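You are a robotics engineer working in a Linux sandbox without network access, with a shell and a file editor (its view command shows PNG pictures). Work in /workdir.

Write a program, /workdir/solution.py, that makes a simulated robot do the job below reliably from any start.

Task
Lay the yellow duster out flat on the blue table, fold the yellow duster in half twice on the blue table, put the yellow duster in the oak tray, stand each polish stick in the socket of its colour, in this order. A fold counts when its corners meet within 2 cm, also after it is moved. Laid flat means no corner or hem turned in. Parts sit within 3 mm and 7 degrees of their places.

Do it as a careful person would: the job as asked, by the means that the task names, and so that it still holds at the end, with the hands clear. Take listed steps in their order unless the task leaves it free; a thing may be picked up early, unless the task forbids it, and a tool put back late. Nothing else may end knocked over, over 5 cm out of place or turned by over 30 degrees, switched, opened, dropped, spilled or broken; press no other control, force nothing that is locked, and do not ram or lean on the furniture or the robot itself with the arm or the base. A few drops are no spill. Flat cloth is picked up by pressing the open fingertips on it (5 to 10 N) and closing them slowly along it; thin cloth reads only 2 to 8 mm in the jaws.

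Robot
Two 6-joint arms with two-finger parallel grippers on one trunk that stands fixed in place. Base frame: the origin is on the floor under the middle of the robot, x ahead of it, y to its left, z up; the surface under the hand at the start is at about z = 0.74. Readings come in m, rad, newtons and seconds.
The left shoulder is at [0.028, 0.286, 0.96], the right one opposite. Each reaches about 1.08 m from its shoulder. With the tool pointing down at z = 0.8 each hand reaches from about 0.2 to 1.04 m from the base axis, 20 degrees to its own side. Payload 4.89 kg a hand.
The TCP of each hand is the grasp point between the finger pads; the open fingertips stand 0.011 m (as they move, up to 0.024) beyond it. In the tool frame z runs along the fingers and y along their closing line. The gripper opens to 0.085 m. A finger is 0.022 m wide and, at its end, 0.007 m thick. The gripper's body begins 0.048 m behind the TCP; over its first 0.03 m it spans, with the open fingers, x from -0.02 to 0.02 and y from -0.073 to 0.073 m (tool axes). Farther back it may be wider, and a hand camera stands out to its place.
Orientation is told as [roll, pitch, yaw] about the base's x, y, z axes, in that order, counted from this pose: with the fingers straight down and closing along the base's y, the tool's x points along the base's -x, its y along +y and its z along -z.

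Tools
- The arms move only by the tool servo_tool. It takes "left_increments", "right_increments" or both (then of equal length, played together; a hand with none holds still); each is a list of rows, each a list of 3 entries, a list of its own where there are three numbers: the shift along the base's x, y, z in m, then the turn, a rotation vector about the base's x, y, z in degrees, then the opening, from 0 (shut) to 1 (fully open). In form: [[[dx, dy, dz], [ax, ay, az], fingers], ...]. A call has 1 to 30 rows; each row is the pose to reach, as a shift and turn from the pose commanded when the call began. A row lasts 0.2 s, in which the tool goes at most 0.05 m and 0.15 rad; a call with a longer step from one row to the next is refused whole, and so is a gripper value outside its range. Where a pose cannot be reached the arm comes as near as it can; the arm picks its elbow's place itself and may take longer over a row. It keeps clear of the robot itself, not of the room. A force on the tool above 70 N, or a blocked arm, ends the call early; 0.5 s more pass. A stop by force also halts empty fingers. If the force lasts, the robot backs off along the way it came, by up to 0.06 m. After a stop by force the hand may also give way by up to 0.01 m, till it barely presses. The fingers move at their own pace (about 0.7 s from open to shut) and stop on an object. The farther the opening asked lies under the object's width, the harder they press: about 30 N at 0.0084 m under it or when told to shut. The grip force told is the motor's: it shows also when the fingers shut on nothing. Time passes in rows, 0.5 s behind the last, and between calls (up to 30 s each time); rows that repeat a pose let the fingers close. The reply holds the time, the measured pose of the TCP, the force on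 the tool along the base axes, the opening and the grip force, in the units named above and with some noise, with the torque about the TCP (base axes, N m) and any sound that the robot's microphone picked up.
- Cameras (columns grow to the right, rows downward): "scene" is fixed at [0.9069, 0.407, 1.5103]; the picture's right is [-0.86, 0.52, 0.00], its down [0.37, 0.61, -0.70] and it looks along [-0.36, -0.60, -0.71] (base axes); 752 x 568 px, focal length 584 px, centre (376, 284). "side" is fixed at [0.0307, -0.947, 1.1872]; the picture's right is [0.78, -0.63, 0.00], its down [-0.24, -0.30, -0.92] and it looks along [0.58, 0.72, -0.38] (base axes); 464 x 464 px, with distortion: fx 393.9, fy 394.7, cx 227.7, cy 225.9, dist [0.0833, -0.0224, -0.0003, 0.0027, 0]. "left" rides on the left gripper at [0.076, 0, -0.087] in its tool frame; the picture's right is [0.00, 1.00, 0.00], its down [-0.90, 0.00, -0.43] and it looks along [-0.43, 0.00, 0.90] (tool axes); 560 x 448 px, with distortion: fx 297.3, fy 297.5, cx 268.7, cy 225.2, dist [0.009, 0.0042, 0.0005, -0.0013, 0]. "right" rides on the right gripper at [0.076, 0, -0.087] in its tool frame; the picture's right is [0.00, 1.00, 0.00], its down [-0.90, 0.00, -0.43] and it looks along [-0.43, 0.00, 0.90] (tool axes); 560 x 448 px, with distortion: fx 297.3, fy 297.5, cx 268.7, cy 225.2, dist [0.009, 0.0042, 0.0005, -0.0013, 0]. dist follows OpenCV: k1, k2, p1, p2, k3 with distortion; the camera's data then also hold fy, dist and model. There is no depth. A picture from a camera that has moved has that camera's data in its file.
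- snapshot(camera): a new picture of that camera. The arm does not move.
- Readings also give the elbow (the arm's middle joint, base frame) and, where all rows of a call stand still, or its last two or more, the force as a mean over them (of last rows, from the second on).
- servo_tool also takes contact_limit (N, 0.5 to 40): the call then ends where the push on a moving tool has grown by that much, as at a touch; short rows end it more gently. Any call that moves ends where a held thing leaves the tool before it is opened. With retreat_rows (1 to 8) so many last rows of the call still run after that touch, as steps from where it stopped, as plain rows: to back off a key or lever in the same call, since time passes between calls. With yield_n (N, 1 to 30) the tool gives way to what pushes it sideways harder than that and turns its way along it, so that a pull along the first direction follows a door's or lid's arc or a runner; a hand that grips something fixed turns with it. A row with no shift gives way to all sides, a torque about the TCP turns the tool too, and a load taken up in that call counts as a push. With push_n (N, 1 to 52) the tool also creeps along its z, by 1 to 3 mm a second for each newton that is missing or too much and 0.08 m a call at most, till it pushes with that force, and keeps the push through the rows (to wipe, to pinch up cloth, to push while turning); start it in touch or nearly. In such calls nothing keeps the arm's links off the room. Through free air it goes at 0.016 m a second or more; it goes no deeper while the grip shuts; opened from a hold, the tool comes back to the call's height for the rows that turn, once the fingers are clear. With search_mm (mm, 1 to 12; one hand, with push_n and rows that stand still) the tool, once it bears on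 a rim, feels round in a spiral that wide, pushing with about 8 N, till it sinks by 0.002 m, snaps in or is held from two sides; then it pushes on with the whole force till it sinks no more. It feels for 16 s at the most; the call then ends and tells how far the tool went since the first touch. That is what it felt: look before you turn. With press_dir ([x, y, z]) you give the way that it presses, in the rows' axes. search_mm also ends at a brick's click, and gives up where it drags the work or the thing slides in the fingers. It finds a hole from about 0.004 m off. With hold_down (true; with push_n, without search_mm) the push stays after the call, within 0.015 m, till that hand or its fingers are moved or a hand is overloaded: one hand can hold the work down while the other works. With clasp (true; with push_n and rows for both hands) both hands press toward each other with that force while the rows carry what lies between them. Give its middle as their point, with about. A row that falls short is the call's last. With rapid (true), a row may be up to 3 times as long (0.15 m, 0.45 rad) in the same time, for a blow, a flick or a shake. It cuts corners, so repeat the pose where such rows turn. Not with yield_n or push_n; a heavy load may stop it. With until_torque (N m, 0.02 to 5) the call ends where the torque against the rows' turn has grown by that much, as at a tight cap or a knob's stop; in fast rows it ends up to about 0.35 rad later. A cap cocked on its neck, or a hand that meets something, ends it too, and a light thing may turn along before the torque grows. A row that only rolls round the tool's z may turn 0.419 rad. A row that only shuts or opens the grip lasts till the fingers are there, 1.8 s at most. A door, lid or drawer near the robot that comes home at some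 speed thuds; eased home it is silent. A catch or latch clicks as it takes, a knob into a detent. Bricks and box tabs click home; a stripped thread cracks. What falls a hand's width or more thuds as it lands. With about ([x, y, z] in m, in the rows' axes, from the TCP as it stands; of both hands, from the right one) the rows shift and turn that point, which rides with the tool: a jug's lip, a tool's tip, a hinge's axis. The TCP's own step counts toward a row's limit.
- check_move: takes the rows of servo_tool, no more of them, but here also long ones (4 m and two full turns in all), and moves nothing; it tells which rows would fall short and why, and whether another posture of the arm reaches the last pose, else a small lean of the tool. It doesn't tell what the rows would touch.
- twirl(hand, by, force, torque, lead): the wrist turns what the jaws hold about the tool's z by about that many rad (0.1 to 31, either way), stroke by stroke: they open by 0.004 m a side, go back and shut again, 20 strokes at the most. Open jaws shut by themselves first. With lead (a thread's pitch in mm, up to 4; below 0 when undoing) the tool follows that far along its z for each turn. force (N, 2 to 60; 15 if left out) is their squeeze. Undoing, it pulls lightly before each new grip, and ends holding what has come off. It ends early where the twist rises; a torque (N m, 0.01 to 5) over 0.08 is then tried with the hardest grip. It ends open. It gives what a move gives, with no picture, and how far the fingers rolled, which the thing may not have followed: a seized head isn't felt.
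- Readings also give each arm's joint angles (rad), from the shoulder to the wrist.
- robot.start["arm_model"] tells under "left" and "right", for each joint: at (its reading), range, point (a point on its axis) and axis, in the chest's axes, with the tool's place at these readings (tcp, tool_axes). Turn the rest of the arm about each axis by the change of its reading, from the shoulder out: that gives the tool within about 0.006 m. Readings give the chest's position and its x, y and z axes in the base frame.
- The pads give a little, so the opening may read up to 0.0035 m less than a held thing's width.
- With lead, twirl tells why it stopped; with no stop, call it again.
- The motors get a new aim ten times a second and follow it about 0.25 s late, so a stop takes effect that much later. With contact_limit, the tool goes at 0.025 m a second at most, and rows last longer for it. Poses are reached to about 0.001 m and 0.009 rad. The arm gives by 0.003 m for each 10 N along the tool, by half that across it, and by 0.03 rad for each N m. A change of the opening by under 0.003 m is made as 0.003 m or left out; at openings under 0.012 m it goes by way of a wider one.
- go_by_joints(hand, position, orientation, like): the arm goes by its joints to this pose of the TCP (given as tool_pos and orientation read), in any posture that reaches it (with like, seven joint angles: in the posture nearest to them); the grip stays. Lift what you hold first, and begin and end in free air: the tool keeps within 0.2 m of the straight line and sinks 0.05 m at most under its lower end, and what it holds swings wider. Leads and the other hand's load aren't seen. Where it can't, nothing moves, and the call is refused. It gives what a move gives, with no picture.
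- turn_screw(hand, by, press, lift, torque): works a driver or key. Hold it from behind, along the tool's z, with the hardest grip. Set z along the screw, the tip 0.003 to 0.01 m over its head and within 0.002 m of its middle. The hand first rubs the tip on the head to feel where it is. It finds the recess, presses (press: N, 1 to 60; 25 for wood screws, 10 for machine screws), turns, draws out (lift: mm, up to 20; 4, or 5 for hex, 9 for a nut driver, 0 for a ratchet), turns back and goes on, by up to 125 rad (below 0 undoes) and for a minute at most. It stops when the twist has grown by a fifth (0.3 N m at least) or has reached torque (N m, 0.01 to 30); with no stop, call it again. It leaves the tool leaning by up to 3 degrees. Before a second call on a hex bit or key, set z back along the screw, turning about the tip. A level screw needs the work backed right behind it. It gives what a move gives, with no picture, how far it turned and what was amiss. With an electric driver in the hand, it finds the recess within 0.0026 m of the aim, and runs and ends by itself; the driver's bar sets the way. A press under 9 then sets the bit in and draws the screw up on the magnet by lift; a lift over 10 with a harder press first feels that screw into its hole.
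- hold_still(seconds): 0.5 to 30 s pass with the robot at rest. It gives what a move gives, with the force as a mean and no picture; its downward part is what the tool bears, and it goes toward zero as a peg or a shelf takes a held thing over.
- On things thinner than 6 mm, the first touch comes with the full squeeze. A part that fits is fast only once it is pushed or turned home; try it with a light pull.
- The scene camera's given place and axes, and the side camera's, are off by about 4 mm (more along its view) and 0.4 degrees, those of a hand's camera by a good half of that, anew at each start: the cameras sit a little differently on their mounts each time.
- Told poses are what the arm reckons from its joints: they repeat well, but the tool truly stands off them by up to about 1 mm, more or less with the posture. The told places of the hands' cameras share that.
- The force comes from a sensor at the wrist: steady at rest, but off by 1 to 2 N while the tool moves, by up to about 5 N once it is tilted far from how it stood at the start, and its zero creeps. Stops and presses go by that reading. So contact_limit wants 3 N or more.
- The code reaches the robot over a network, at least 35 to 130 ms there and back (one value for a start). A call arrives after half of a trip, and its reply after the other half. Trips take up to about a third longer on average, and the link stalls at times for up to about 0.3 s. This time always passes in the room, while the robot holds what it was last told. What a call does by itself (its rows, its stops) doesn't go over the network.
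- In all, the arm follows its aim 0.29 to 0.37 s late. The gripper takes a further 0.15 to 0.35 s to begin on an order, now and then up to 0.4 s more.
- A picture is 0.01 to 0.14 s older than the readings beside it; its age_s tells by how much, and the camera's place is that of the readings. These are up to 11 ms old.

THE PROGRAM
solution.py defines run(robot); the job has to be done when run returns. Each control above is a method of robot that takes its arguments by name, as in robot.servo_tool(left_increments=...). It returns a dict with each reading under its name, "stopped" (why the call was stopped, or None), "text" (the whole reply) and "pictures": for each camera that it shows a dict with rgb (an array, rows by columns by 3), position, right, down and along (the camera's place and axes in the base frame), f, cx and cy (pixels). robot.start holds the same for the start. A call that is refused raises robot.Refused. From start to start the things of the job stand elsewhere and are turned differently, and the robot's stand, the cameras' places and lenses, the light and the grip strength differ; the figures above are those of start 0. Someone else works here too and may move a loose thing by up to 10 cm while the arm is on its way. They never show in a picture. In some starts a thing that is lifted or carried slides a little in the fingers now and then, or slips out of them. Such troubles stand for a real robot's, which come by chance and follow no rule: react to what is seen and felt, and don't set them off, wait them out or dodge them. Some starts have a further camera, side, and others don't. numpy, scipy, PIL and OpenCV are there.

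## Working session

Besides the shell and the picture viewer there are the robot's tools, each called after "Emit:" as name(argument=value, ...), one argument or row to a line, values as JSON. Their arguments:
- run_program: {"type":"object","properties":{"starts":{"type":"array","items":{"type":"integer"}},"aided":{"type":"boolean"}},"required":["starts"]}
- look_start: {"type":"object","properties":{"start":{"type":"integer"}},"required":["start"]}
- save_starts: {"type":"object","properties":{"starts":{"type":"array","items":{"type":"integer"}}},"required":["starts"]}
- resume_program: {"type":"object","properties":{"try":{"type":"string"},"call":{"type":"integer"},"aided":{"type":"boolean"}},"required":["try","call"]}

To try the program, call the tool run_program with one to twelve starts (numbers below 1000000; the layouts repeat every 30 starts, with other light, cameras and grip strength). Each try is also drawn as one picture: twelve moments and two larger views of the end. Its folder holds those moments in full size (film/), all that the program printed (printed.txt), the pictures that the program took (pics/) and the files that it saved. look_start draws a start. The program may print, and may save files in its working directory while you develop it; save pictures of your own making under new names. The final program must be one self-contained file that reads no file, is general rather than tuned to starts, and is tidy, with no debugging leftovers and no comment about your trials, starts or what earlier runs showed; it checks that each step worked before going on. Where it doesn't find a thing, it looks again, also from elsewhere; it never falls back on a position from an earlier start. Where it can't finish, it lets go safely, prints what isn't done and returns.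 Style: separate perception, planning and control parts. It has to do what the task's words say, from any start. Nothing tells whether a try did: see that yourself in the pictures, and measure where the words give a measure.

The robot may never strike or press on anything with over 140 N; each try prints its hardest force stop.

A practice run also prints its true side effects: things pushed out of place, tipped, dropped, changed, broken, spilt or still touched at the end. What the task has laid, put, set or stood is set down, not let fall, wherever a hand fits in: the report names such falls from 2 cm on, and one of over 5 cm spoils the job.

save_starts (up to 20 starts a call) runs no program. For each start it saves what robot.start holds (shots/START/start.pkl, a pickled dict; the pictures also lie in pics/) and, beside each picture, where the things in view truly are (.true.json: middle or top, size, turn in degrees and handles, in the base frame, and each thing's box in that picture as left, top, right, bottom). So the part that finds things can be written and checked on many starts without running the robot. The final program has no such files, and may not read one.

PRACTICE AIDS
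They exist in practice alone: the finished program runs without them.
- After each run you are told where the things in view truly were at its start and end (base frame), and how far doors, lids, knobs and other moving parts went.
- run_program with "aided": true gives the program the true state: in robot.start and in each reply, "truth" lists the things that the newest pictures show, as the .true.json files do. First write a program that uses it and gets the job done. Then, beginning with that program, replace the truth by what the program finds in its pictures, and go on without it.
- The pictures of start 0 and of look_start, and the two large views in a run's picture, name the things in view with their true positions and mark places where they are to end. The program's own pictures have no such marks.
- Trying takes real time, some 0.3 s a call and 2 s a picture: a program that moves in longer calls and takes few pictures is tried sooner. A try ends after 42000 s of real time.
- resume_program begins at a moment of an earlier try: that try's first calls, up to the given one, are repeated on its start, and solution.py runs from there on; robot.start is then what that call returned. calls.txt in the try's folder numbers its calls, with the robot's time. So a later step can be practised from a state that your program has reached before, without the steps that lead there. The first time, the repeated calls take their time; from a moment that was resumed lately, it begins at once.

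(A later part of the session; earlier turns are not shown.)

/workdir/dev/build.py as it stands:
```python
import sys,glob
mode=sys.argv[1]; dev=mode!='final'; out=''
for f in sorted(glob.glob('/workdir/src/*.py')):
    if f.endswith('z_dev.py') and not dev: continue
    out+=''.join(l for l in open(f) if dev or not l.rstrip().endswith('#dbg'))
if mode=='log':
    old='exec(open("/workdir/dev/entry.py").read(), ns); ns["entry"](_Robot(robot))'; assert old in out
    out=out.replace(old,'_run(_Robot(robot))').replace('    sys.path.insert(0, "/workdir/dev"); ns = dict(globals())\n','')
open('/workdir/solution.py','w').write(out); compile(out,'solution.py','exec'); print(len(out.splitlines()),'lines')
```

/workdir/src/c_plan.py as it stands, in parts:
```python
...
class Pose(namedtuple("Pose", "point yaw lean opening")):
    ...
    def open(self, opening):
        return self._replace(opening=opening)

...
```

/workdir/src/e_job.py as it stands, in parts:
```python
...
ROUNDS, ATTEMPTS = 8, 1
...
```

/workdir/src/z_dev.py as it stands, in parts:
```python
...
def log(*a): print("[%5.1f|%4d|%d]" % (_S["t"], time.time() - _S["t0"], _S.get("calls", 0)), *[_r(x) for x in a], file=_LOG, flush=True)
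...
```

Emit:
run_program(
  starts=[0,1,2,3,5,8,9,10,13,16,20,27],
  aided=true,
)

```text
start 0: the program ran to its end; ended at 713 s after 307 calls; force stops 0; side effects: none; picture: runs/034_start0/film.png
truly, at the start (base frame, m): yellow duster middle [0.487, -0.053, 0.76], its own corners [[0.517, 0.044, 0.742], [0.574, -0.115, 0.741], [0.405, -0.068, 0.77], [0.454, 0.042, 0.741]], 35% lying open; blue table top [0.698, -0.255, 0.74], turned -90.0 degrees; duster tray top [0.517, -0.584, 0.745], turned -97.0 degrees; red polish stick middle [0.795, 0.106, 0.77], turned 141.0 degrees; white polish stick middle [0.885, -0.003, 0.77], turned 74.0 degrees; green polish stick middle [0.699, 0.087, 0.77], turned -125.0 degrees; blue polish stick middle [0.632, 0.179, 0.77], turned -30.0 degrees; polish stick stand middle [0.688, -0.545, 0.754], turned -90.0 degrees; oak tray middle [0.517, -0.584, 0.754], turned -97.0 degrees
truly, at the end (base frame, m): yellow duster middle [0.515, -0.592, 0.749], its own corners [[0.46, -0.515, 0.747], [0.458, -0.517, 0.746], [0.453, -0.514, 0.749], [0.456, -0.513, 0.748]], 27% lying open; blue table top [0.698, -0.255, 0.74], turned -90.0 degrees; duster tray top [0.517, -0.584, 0.745], turned -97.0 degrees; red polish stick middle [0.686, -0.472, 0.778], turned 145.0 degrees; white polish stick middle [0.686, -0.52, 0.778], turned 77.0 degrees; green polish stick middle [0.685, -0.569, 0.778], turned -121.0 degrees; blue polish stick middle [0.685, -0.616, 0.778], turned -33.0 degrees; oak tray middle [0.517, -0.584, 0.754], turned -97.0 degrees; polish stick stand middle [0.686, -0.545, 0.754], turned -91.0 degrees
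Done: the duster is folded and in the tray, and the sticks stand in their sockets.

start 1: the program ran to its end; ended at 593 s after 277 calls; force stops 0; side effects: none; picture: runs/034_start1/film.png
truly, at the start (base frame, m): yellow duster middle [0.486, 0.227, 0.758], its own corners [[0.535, 0.279, 0.741], [0.533, 0.14, 0.741], [0.447, 0.232, 0.782], [0.448, 0.306, 0.741]], 35% lying open; blue table top [0.648, -0.055, 0.74], turned -90.0 degrees; duster tray top [0.464, -0.326, 0.745], turned -95.0 degrees; red polish stick middle [0.619, 0.07, 0.77], turned -119.0 degrees; white polish stick middle [0.634, 0.364, 0.77], turned -109.0 degrees; green polish stick middle [0.709, 0.196, 0.77], turned -141.0 degrees; blue polish stick middle [0.727, 0.38, 0.77], turned 157.0 degrees; oak tray middle [0.464, -0.326, 0.754], turned -95.0 degrees; polish stick stand middle [0.638, -0.345, 0.754], turned -90.0 degrees
truly, at the end (base frame, m): yellow duster middle [0.467, -0.333, 0.749], its own corners [[0.408, -0.256, 0.757], [0.409, -0.255, 0.75], [0.411, -0.255, 0.748], [0.407, -0.26, 0.746]], 26% lying open; blue table top [0.648, -0.055, 0.74], turned -90.0 degrees; duster tray top [0.464, -0.326, 0.745], turned -95.0 degrees; red polish stick middle [0.635, -0.276, 0.778], turned -121.0 degrees; white polish stick middle [0.636, -0.323, 0.778], turned -108.0 degrees; green polish stick middle [0.636, -0.372, 0.778], turned -143.0 degrees; blue polish stick middle [0.638, -0.419, 0.778], turned 157.0 degrees; oak tray middle [0.464, -0.326, 0.754], turned -95.0 degrees; polish stick stand middle [0.636, -0.347, 0.754], turned -89.0 degrees
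Done: the duster is folded and in the tray, and the sticks stand in their sockets.

start 2: the program ran to its end; ended at 719 s after 271 calls; force stops 0; side effects: none; picture: runs/034_start2/film.png
truly, at the start (base frame, m): yellow duster middle [0.718, 0.658, 0.768], its own corners [[0.714, 0.7, 0.741], [0.79, 0.6, 0.741], [0.66, 0.626, 0.78], [0.701, 0.708, 0.741]], 22% lying open; blue table top [0.848, 0.345, 0.74], turned -90.0 degrees; duster tray top [0.645, 0.072, 0.745], turned -81.0 degrees; red polish stick middle [0.971, 0.662, 0.77], turned -11.0 degrees; white polish stick middle [0.807, 0.353, 0.77], turned 119.0 degrees; green polish stick middle [0.879, 0.485, 0.77], turned -137.0 degrees; blue polish stick middle [0.76, 0.722, 0.77], turned 41.0 degrees; oak tray middle [0.645, 0.072, 0.754], turned -81.0 degrees
truly, at the end (base frame, m): yellow duster middle [0.617, 0.431, 0.74], its own corners [[0.479, 0.28, 0.729], [0.486, 0.573, 0.713], [0.761, 0.578, 0.741], [0.767, 0.292, 0.747]], 98% lying open; blue table top [0.848, 0.345, 0.74], turned -90.0 degrees; duster tray top [0.645, 0.072, 0.745], turned -81.0 degrees; red polish stick middle [0.971, 0.662, 0.77], turned -11.0 degrees; white polish stick middle [0.941, 0.355, 0.77], turned 119.0 degrees; green polish stick middle [0.941, 0.434, 0.77], turned -144.0 degrees; blue polish stick middle [0.799, 0.835, 0.77], turned 41.0 degrees
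Stopped because the duster could not be laid flat: the duster is not folded and in the tray and the sticks are not all in their sockets.

start 3: the program ran to its end; ended at 333 s after 147 calls; force stops 0; side effects: none; picture: runs/034_start3/film.png
truly, at the start (base frame, m): yellow duster middle [0.432, 0.181, 0.759], its own corners [[0.487, 0.233, 0.741], [0.461, 0.085, 0.741], [0.419, 0.15, 0.766], [0.421, 0.258, 0.751]], 30% lying open; blue table top [0.648, -0.055, 0.74], turned -90.0 degrees; duster tray top [0.452, -0.393, 0.745], turned -81.0 degrees; red polish stick middle [0.74, 0.219, 0.77], turned -138.0 degrees; white polish stick middle [0.717, 0.046, 0.77], turned 5.0 degrees; green polish stick middle [0.536, 0.004, 0.77], turned 135.0 degrees; blue polish stick middle [0.681, 0.404, 0.77], turned 15.0 degrees; polish stick stand middle [0.638, -0.345, 0.754], turned -90.0 degrees; oak tray middle [0.452, -0.393, 0.754], turned -81.0 degrees
truly, at the end (base frame, m): yellow duster middle [0.556, 0.0, 0.744], its own corners [[0.49, -0.076, 0.743], [0.477, -0.053, 0.745], [0.482, -0.053, 0.744], [0.486, -0.071, 0.745]], 28% lying open; blue table top [0.648, -0.055, 0.74], turned -90.0 degrees; duster tray top [0.452, -0.393, 0.745], turned -81.0 degrees; red polish stick middle [0.554, 0.32, 0.77], turned -141.0 degrees; white polish stick middle [0.889, -0.22, 0.77], turned 11.0 degrees; green polish stick middle [0.89, -0.141, 0.77], turned 146.0 degrees; blue polish stick middle [0.681, 0.404, 0.77], turned 15.0 degrees; oak tray middle [0.452, -0.393, 0.754], turned -81.0 degrees; polish stick stand middle [0.638, -0.345, 0.754], turned -90.0 degrees
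Stopped because a fold did not come out true: the duster is not folded and in the tray and the sticks are not all in their sockets.

start 5: the program ran to its end; ended at 441 s after 182 calls; force stops 0; side effects: none; picture: runs/034_start5/film.png
truly, at the start (base frame, m): yellow duster middle [0.537, 0.13, 0.758], its own corners [[0.579, 0.188, 0.741], [0.606, 0.058, 0.741], [0.482, 0.131, 0.776], [0.515, 0.191, 0.741]], 34% lying open; blue table top [0.748, -0.155, 0.74], turned -90.0 degrees; duster tray top [0.555, -0.433, 0.745], turned -83.0 degrees; red polish stick middle [0.665, -0.054, 0.77], turned -151.0 degrees; white polish stick middle [0.772, 0.211, 0.77], turned 158.0 degrees; green polish stick middle [0.854, 0.129, 0.77], turned -165.0 degrees; blue polish stick middle [0.743, 0.005, 0.77], turned -5.0 degrees; oak tray middle [0.555, -0.433, 0.754], turned -83.0 degrees; polish stick stand middle [0.738, -0.445, 0.754], turned -90.0 degrees
truly, at the end (base frame, m): yellow duster middle [0.636, 0.007, 0.747], its own corners [[0.567, -0.057, 0.741], [0.54, -0.027, 0.741], [0.541, -0.038, 0.741], [0.593, -0.079, 0.741]], 28% lying open; blue table top [0.748, -0.155, 0.74], turned -90.0 degrees; duster tray top [0.555, -0.433, 0.745], turned -83.0 degrees; red polish stick middle [0.939, -0.325, 0.77], turned -151.0 degrees; white polish stick middle [0.518, 0.335, 0.77], turned 167.0 degrees; green polish stick middle [0.858, 0.315, 0.77], turned -165.0 degrees; blue polish stick middle [0.858, -0.325, 0.77], turned -6.0 degrees; oak tray middle [0.555, -0.433, 0.754], turned -83.0 degrees
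Stopped because a fold did not come out true: the duster is not folded and in the tray and the sticks are not all in their sockets.

start 8: the program ran to its end; ended at 533 s after 235 calls; force stops 0; side effects: none; picture: runs/034_start8/film.png
truly, at the start (base frame, m): yellow duster middle [0.553, 0.042, 0.758], its own corners [[0.574, 0.115, 0.741], [0.627, -0.013, 0.741], [0.491, 0.038, 0.755], [0.489, 0.105, 0.741]], 33% lying open; blue table top [0.698, -0.205, 0.74], turned -90.0 degrees; duster tray top [0.501, -0.458, 0.745], turned -93.0 degrees; red polish stick middle [0.786, 0.289, 0.77], turned -77.0 degrees; white polish stick middle [0.661, 0.022, 0.77], turned -160.0 degrees; green polish stick middle [0.81, 0.171, 0.77], turned -92.0 degrees; blue polish stick middle [0.704, 0.213, 0.77], turned 83.0 degrees; polish stick stand middle [0.688, -0.495, 0.754], turned -90.0 degrees; oak tray middle [0.501, -0.458, 0.754], turned -93.0 degrees
truly, at the end (base frame, m): yellow duster middle [0.501, -0.465, 0.749], its own corners [[0.441, -0.39, 0.748], [0.437, -0.394, 0.746], [0.434, -0.391, 0.751], [0.439, -0.388, 0.749]], 27% lying open; blue table top [0.698, -0.205, 0.74], turned -90.0 degrees; duster tray top [0.501, -0.458, 0.745], turned -93.0 degrees; red polish stick middle [0.683, -0.421, 0.778], turned -78.0 degrees; white polish stick middle [0.685, -0.47, 0.778], turned -161.0 degrees; green polish stick middle [0.686, -0.518, 0.778], turned -93.0 degrees; blue polish stick middle [0.686, -0.566, 0.778], turned 82.0 degrees; oak tray middle [0.501, -0.458, 0.754], turned -93.0 degrees; polish stick stand middle [0.685, -0.493, 0.754], turned -89.0 degrees
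Done: the duster is folded and in the tray, and the sticks stand in their sockets.

start 9: the program ran to its end; ended at 364 s after 155 calls; force stops 0; side effects: none; picture: runs/034_start9/film.png
truly, at the start (base frame, m): yellow duster middle [0.514, 0.476, 0.758], its own corners [[0.536, 0.554, 0.754], [0.572, 0.415, 0.741], [0.406, 0.351, 0.741], [0.458, 0.565, 0.741]], 41% lying open; blue table top [0.698, 0.195, 0.74], turned -90.0 degrees; duster tray top [0.509, -0.141, 0.745], turned -100.0 degrees; red polish stick middle [0.852, 0.6, 0.77], turned 2.0 degrees; white polish stick middle [0.744, 0.233, 0.77], turned -39.0 degrees; green polish stick middle [0.81, 0.359, 0.77], turned -38.0 degrees; blue polish stick middle [0.791, 0.465, 0.77], turned -89.0 degrees; polish stick stand middle [0.688, -0.095, 0.754], turned -90.0 degrees; oak tray middle [0.509, -0.141, 0.754], turned -100.0 degrees
truly, at the end (base frame, m): yellow duster middle [0.592, 0.248, 0.745], its own corners [[0.534, 0.165, 0.741], [0.532, 0.171, 0.744], [0.494, 0.222, 0.747], [0.492, 0.229, 0.741]], 30% lying open; blue table top [0.698, 0.195, 0.74], turned -90.0 degrees; duster tray top [0.509, -0.141, 0.745], turned -100.0 degrees; red polish stick middle [0.852, 0.6, 0.77], turned 2.0 degrees; white polish stick middle [0.932, 0.245, 0.77], turned -38.0 degrees; green polish stick middle [0.931, 0.485, 0.77], turned -37.0 degrees; blue polish stick middle [0.79, 0.566, 0.77], turned -89.0 degrees; lantern plinth middle [0.618, -0.59, 0.808], turned -90.0 degrees
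Stopped because a fold did not come out true: the duster is not folded and in the tray and the sticks are not all in their sockets.

start 10: the program ran to its end; ended at 587 s after 259 calls; force stops 0; side effects: none; picture: runs/034_start10/film.png
truly, at the start (base frame, m): yellow duster middle [0.633, 0.203, 0.764], its own corners [[0.65, 0.272, 0.741], [0.691, 0.135, 0.741], [0.575, 0.206, 0.778], [0.588, 0.288, 0.744]], 26% lying open; blue table top [0.848, -0.055, 0.74], turned -90.0 degrees; duster tray top [0.652, -0.297, 0.745], turned -81.0 degrees; red polish stick middle [0.805, 0.35, 0.77], turned -160.0 degrees; white polish stick middle [1.008, 0.146, 0.77], turned 67.0 degrees; green polish stick middle [0.831, 0.082, 0.77], turned 168.0 degrees; blue polish stick middle [0.842, 0.143, 0.77], turned -59.0 degrees; oak tray middle [0.652, -0.297, 0.754], turned -81.0 degrees
truly, at the end (base frame, m): yellow duster middle [0.65, -0.302, 0.749], its own corners [[0.566, -0.244, 0.753], [0.572, -0.243, 0.75], [0.575, -0.246, 0.747], [0.571, -0.248, 0.746]], 27% lying open; blue table top [0.848, -0.055, 0.74], turned -90.0 degrees; duster tray top [0.652, -0.297, 0.745], turned -81.0 degrees; red polish stick middle [0.834, -0.273, 0.778], turned -165.0 degrees; white polish stick middle [0.835, -0.321, 0.778], turned 59.0 degrees; green polish stick middle [0.836, -0.37, 0.778], turned 169.0 degrees; blue polish stick middle [0.838, -0.418, 0.778], turned -57.0 degrees
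Done: the duster is folded and in the tray, and the sticks stand in their sockets.

start 13: the program ran to its end; ended at 498 s after 241 calls; force stops 0; side effects: none; picture: runs/034_start13/film.png
truly, at the start (base frame, m): yellow duster middle [0.597, 0.033, 0.758], its own corners [[0.653, 0.084, 0.741], [0.634, -0.061, 0.741], [0.556, 0.036, 0.781], [0.587, 0.124, 0.744]], 34% lying open; blue table top [0.748, -0.255, 0.74], turned -90.0 degrees; duster tray top [0.567, -0.542, 0.745], turned -96.0 degrees; red polish stick middle [0.838, 0.003, 0.77], turned -131.0 degrees; white polish stick middle [0.79, 0.078, 0.77], turned -132.0 degrees; green polish stick middle [0.689, 0.074, 0.77], turned 126.0 degrees; blue polish stick middle [0.671, 0.158, 0.77], turned -138.0 degrees; oak tray middle [0.567, -0.542, 0.754], turned -96.0 degrees; polish stick stand middle [0.738, -0.545, 0.754], turned -90.0 degrees
truly, at the end (base frame, m): yellow duster middle [0.567, -0.548, 0.749], its own corners [[0.507, -0.468, 0.754], [0.513, -0.468, 0.75], [0.513, -0.47, 0.747], [0.51, -0.471, 0.746]], 27% lying open; blue table top [0.748, -0.255, 0.74], turned -90.0 degrees; duster tray top [0.567, -0.542, 0.745], turned -96.0 degrees; red polish stick middle [0.738, -0.473, 0.778], turned -129.0 degrees; white polish stick middle [0.738, -0.521, 0.778], turned -112.0 degrees; green polish stick middle [0.738, -0.569, 0.778], turned 123.0 degrees; blue polish stick middle [0.738, -0.618, 0.778], turned -139.0 degrees; oak tray middle [0.567, -0.542, 0.754], turned -96.0 degrees
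Done: the duster is folded and in the tray, and the sticks stand in their sockets.

start 16: the program ran to its end; ended at 61 s after 43 calls; force stops 0; side effects: none; picture: runs/034_start16/film.png
truly, at the start (base frame, m): yellow duster middle [0.676, -0.016, 0.755], its own corners [[0.703, 0.059, 0.741], [0.761, -0.072, 0.741], [0.624, -0.02, 0.774], [0.628, 0.049, 0.741]], 37% lying open; blue table top [0.848, -0.255, 0.74], turned -90.0 degrees; duster tray top [0.659, -0.493, 0.745], turned -90.0 degrees; red polish stick middle [0.848, 0.073, 0.77], turned 2.0 degrees; white polish stick middle [0.809, -0.075, 0.77], turned 45.0 degrees; green polish stick middle [0.943, 0.15, 0.77], turned 56.0 degrees; blue polish stick middle [0.92, -0.044, 0.77], turned 124.0 degrees; oak tray middle [0.659, -0.493, 0.754], turned -90.0 degrees
truly, at the end (base frame, m): yellow duster middle [0.676, -0.016, 0.755], its own corners [[0.703, 0.059, 0.741], [0.761, -0.072, 0.741], [0.624, -0.02, 0.774], [0.628, 0.049, 0.741]], 37% lying open; blue table top [0.848, -0.255, 0.74], turned -90.0 degrees; duster tray top [0.659, -0.493, 0.745], turned -90.0 degrees; red polish stick middle [0.848, 0.073, 0.77], turned 2.0 degrees; white polish stick middle [0.809, -0.075, 0.77], turned 45.0 degrees; green polish stick middle [0.943, 0.15, 0.77], turned 56.0 degrees; blue polish stick middle [0.92, -0.044, 0.77], turned 124.0 degrees; oak tray middle [0.659, -0.493, 0.754], turned -90.0 degrees
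Stopped because the tray was not found: the duster is not folded and in the tray and the sticks are not all in their sockets.

start 20: the program ran to its end; ended at 765 s after 327 calls; force stops 0; side effects: none; picture: runs/034_start20/film.png
truly, at the start (base frame, m): yellow duster middle [0.422, 0.202, 0.758], its own corners [[0.493, 0.262, 0.746], [0.456, 0.099, 0.741], [0.38, 0.213, 0.79], [0.399, 0.28, 0.741]], 34% lying open; blue table top [0.648, -0.105, 0.74], turned -90.0 degrees; duster tray top [0.455, -0.336, 0.745], turned -82.0 degrees; red polish stick middle [0.629, 0.119, 0.77], turned 38.0 degrees; white polish stick middle [0.738, 0.212, 0.77], turned -51.0 degrees; green polish stick middle [0.77, 0.059, 0.77], turned 168.0 degrees; blue polish stick middle [0.673, 0.033, 0.77], turned 98.0 degrees; oak tray middle [0.455, -0.336, 0.754], turned -82.0 degrees; polish stick stand middle [0.638, -0.395, 0.754], turned -90.0 degrees
truly, at the end (base frame, m): yellow duster middle [0.455, -0.343, 0.749], its own corners [[0.376, -0.284, 0.749], [0.38, -0.281, 0.748], [0.382, -0.282, 0.747], [0.38, -0.284, 0.746]], 27% lying open; blue table top [0.648, -0.105, 0.74], turned -90.0 degrees; duster tray top [0.455, -0.336, 0.745], turned -82.0 degrees; red polish stick middle [0.636, -0.324, 0.778], turned 38.0 degrees; white polish stick middle [0.636, -0.371, 0.778], turned -52.0 degrees; green polish stick middle [0.637, -0.419, 0.778], turned 170.0 degrees; blue polish stick middle [0.637, -0.467, 0.778], turned 99.0 degrees; oak tray middle [0.455, -0.336, 0.754], turned -82.0 degrees; polish stick stand middle [0.636, -0.395, 0.754], turned -89.0 degrees
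Done: the duster is folded and in the tray, and the sticks stand in their sockets.

start 27: the program ran to its end; ended at 686 s after 311 calls; force stops 0; side effects: none; picture: runs/034_start27/film.png
truly, at the start (base frame, m): yellow duster middle [0.535, 0.213, 0.758], its own corners [[0.603, 0.257, 0.745], [0.553, 0.104, 0.741], [0.501, 0.212, 0.791], [0.499, 0.295, 0.741]], 33% lying open; blue table top [0.698, -0.105, 0.74], turned -90.0 degrees; duster tray top [0.525, -0.44, 0.745], turned -83.0 degrees; red polish stick middle [0.718, 0.099, 0.77], turned 61.0 degrees; white polish stick middle [0.795, 0.0, 0.77], turned -163.0 degrees; green polish stick middle [0.818, 0.249, 0.77], turned 142.0 degrees; blue polish stick middle [0.637, 0.27, 0.77], turned -34.0 degrees; polish stick stand middle [0.688, -0.395, 0.754], turned -90.0 degrees; oak tray middle [0.525, -0.44, 0.754], turned -83.0 degrees
truly, at the end (base frame, m): yellow duster middle [0.526, -0.447, 0.749], its own corners [[0.447, -0.396, 0.746], [0.454, -0.383, 0.75], [0.451, -0.385, 0.748], [0.449, -0.387, 0.746]], 28% lying open; blue table top [0.698, -0.105, 0.74], turned -90.0 degrees; duster tray top [0.525, -0.44, 0.745], turned -83.0 degrees; red polish stick middle [0.688, -0.324, 0.778], turned 57.0 degrees; white polish stick middle [0.688, -0.372, 0.778], turned -167.0 degrees; green polish stick middle [0.687, -0.421, 0.778], turned 146.0 degrees; blue polish stick middle [0.687, -0.468, 0.778], turned -32.0 degrees; oak tray middle [0.525, -0.44, 0.754], turned -83.0 degrees
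Done: the duster is folded and in the tray, and the sticks stand in their sockets.
```

```bash
cd /workdir && cp -r src src_v3
cat > dev/seq.py <<'EOF'
import sys,re,glob
for d in sorted(glob.glob('runs/%s_start*'%sys.argv[1]),key=lambda d:int(d.split('start')[1])):
    out=[]; flat=False
    for l in open(d+'/log.txt'):
        if m:=re.search(r'true open ([\d.]+).*gaps \[(.*?)\]',l):
            g=sorted(map(int,m[2].split(','))); o=float(m[1])
            out.append('%d'%(o*100) if not flat or o>.8 else 'g%d'%(g[1] if o>.42 else g[5]))
        elif 'LIFT' in l: out.append('B' if 'left' in l and 'right' in l else 'one')
        elif m:=re.search(r'\] span ([\d.]+)',l): out[-1]+='%d'%(float(m[1])*100)
        elif flat and (m:=re.search(r'\] pinch (.*)',l)): out.append('w'+'/'.join('%d'%(x[1]*1000) for x in eval(m[1])))
        elif '] slide' in l: out.append('s')
        elif '] turn' in l: out.append('t')
        elif 'STOP' in l: out.append('!'+('slip' if 'left the tool' in l else 'srch' if 'sank' in l or 'search' in l else 'STOP'))
        elif 'SHORT' in l: out.append('!short')
        elif m:=re.search(r'\[ *(\d+).*\] (FLAT|AGAIN|TRAY \w+|TROUBLE.*|DONE.*)',l): out.append(m[2]+'@'+m[1]); flat=m[2]=='FLAT'
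        elif re.search(r'Error|Trouble:',l): out.append(l.strip()[:70])
    o=[x for i,x in enumerate(out) if i==0 or x!=out[i-1]]
    print(d.split('start')[1]+':',' '.join(o))
EOF
python3 dev/seq.py 034
```

```text
0: 35 !slip 35 B 34 B30 57 t 57 B24 82 t 85 B24 89 s 99 t 100 B27 88 s 100 FLAT@400 100 B w2/2 g7 B w4/6 g15 w6 g7 TRAY ok@514 !srch DONE@709
1: 35 B22 54 t 56 B27 89 s 100 FLAT@263 100 B w2/2 g10 B w4/5 g20 w6 g11 TRAY ok@397 !srch DONE@589
2: 22 23 one 37 t 36 B24 42 !slip 42 t 45 t 40 B23 56 t 49 B20 !short 78 t 76 B23 89 s 94 t !short 83 B26 88 s 95 B27 88 s 97 B26 87 s 98 TROUBLE the duster could not be laid flat@716
3: 30 B26 63 t 65 B26 90 s 99 FLAT@254 99 B w2/2 g13 B w4/5 g26 AGAIN@328 TROUBLE a fold did not come out true@328
5: 34 B30 48 t 48 B33 46 t 48 B22 90 s 97 B27 97 FLAT@351 97 B w2/2 g19 B w4/10 g74 AGAIN@436 TROUBLE a fold did not come out true@436
8: 33 t 37 B23 68 t 69 B26 88 s 100 FLAT@229 100 B w2/3 g9 B w4/6 g15 w6 g7 TRAY ok@341 !srch DONE@529
9: 41 t 51 B21 64 t 62 B22 98 s 100 FLAT@268 100 B w2/2 g9 B w4/3 g76 AGAIN@360 TROUBLE a fold did not come out true@360
10: 26 B33 51 t 53 B26 91 s 100 FLAT@215 100 B w2/4 g14 B w3/4 g19 w6 g11 TRAY ok@340 !srch DONE@583
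13: 34 B22 51 t 52 B26 91 s 100 FLAT@232 100 B w2/2 g9 B w4/5 g17 w6 g9 TRAY ok@340 !srch DONE@494
16: TROUBLE the tray was not found@57
20: 34 B33 46 t 49 B20 71 t 76 B22 72 t 77 B22 79 s 88 B27 93 s 100 FLAT@496 100 B w2/2 g13 B w4/6 g11 w6 g6 TRAY ok@614 !srch DONE@761
27: 33 B29 47 t 47 B20 71 t 74 B22 78 t 85 B27 91 s 100 FLAT@386 100 B w2/2 g7 B w4/6 g14 w6 g15 TRAY ok@501 !srch DONE@682
```

```bash
cd /workdir && wc -l src/*.py && ls
```

```text
  117 src/a_head.py
  416 src/b_percep.py
  502 src/c_plan.py
  180 src/d_control.py
  486 src/e_job.py
   58 src/z_dev.py
 1759 total
dev
pics
runs
shots
solution.py
src
src_v2
src_v3
start0
v
```

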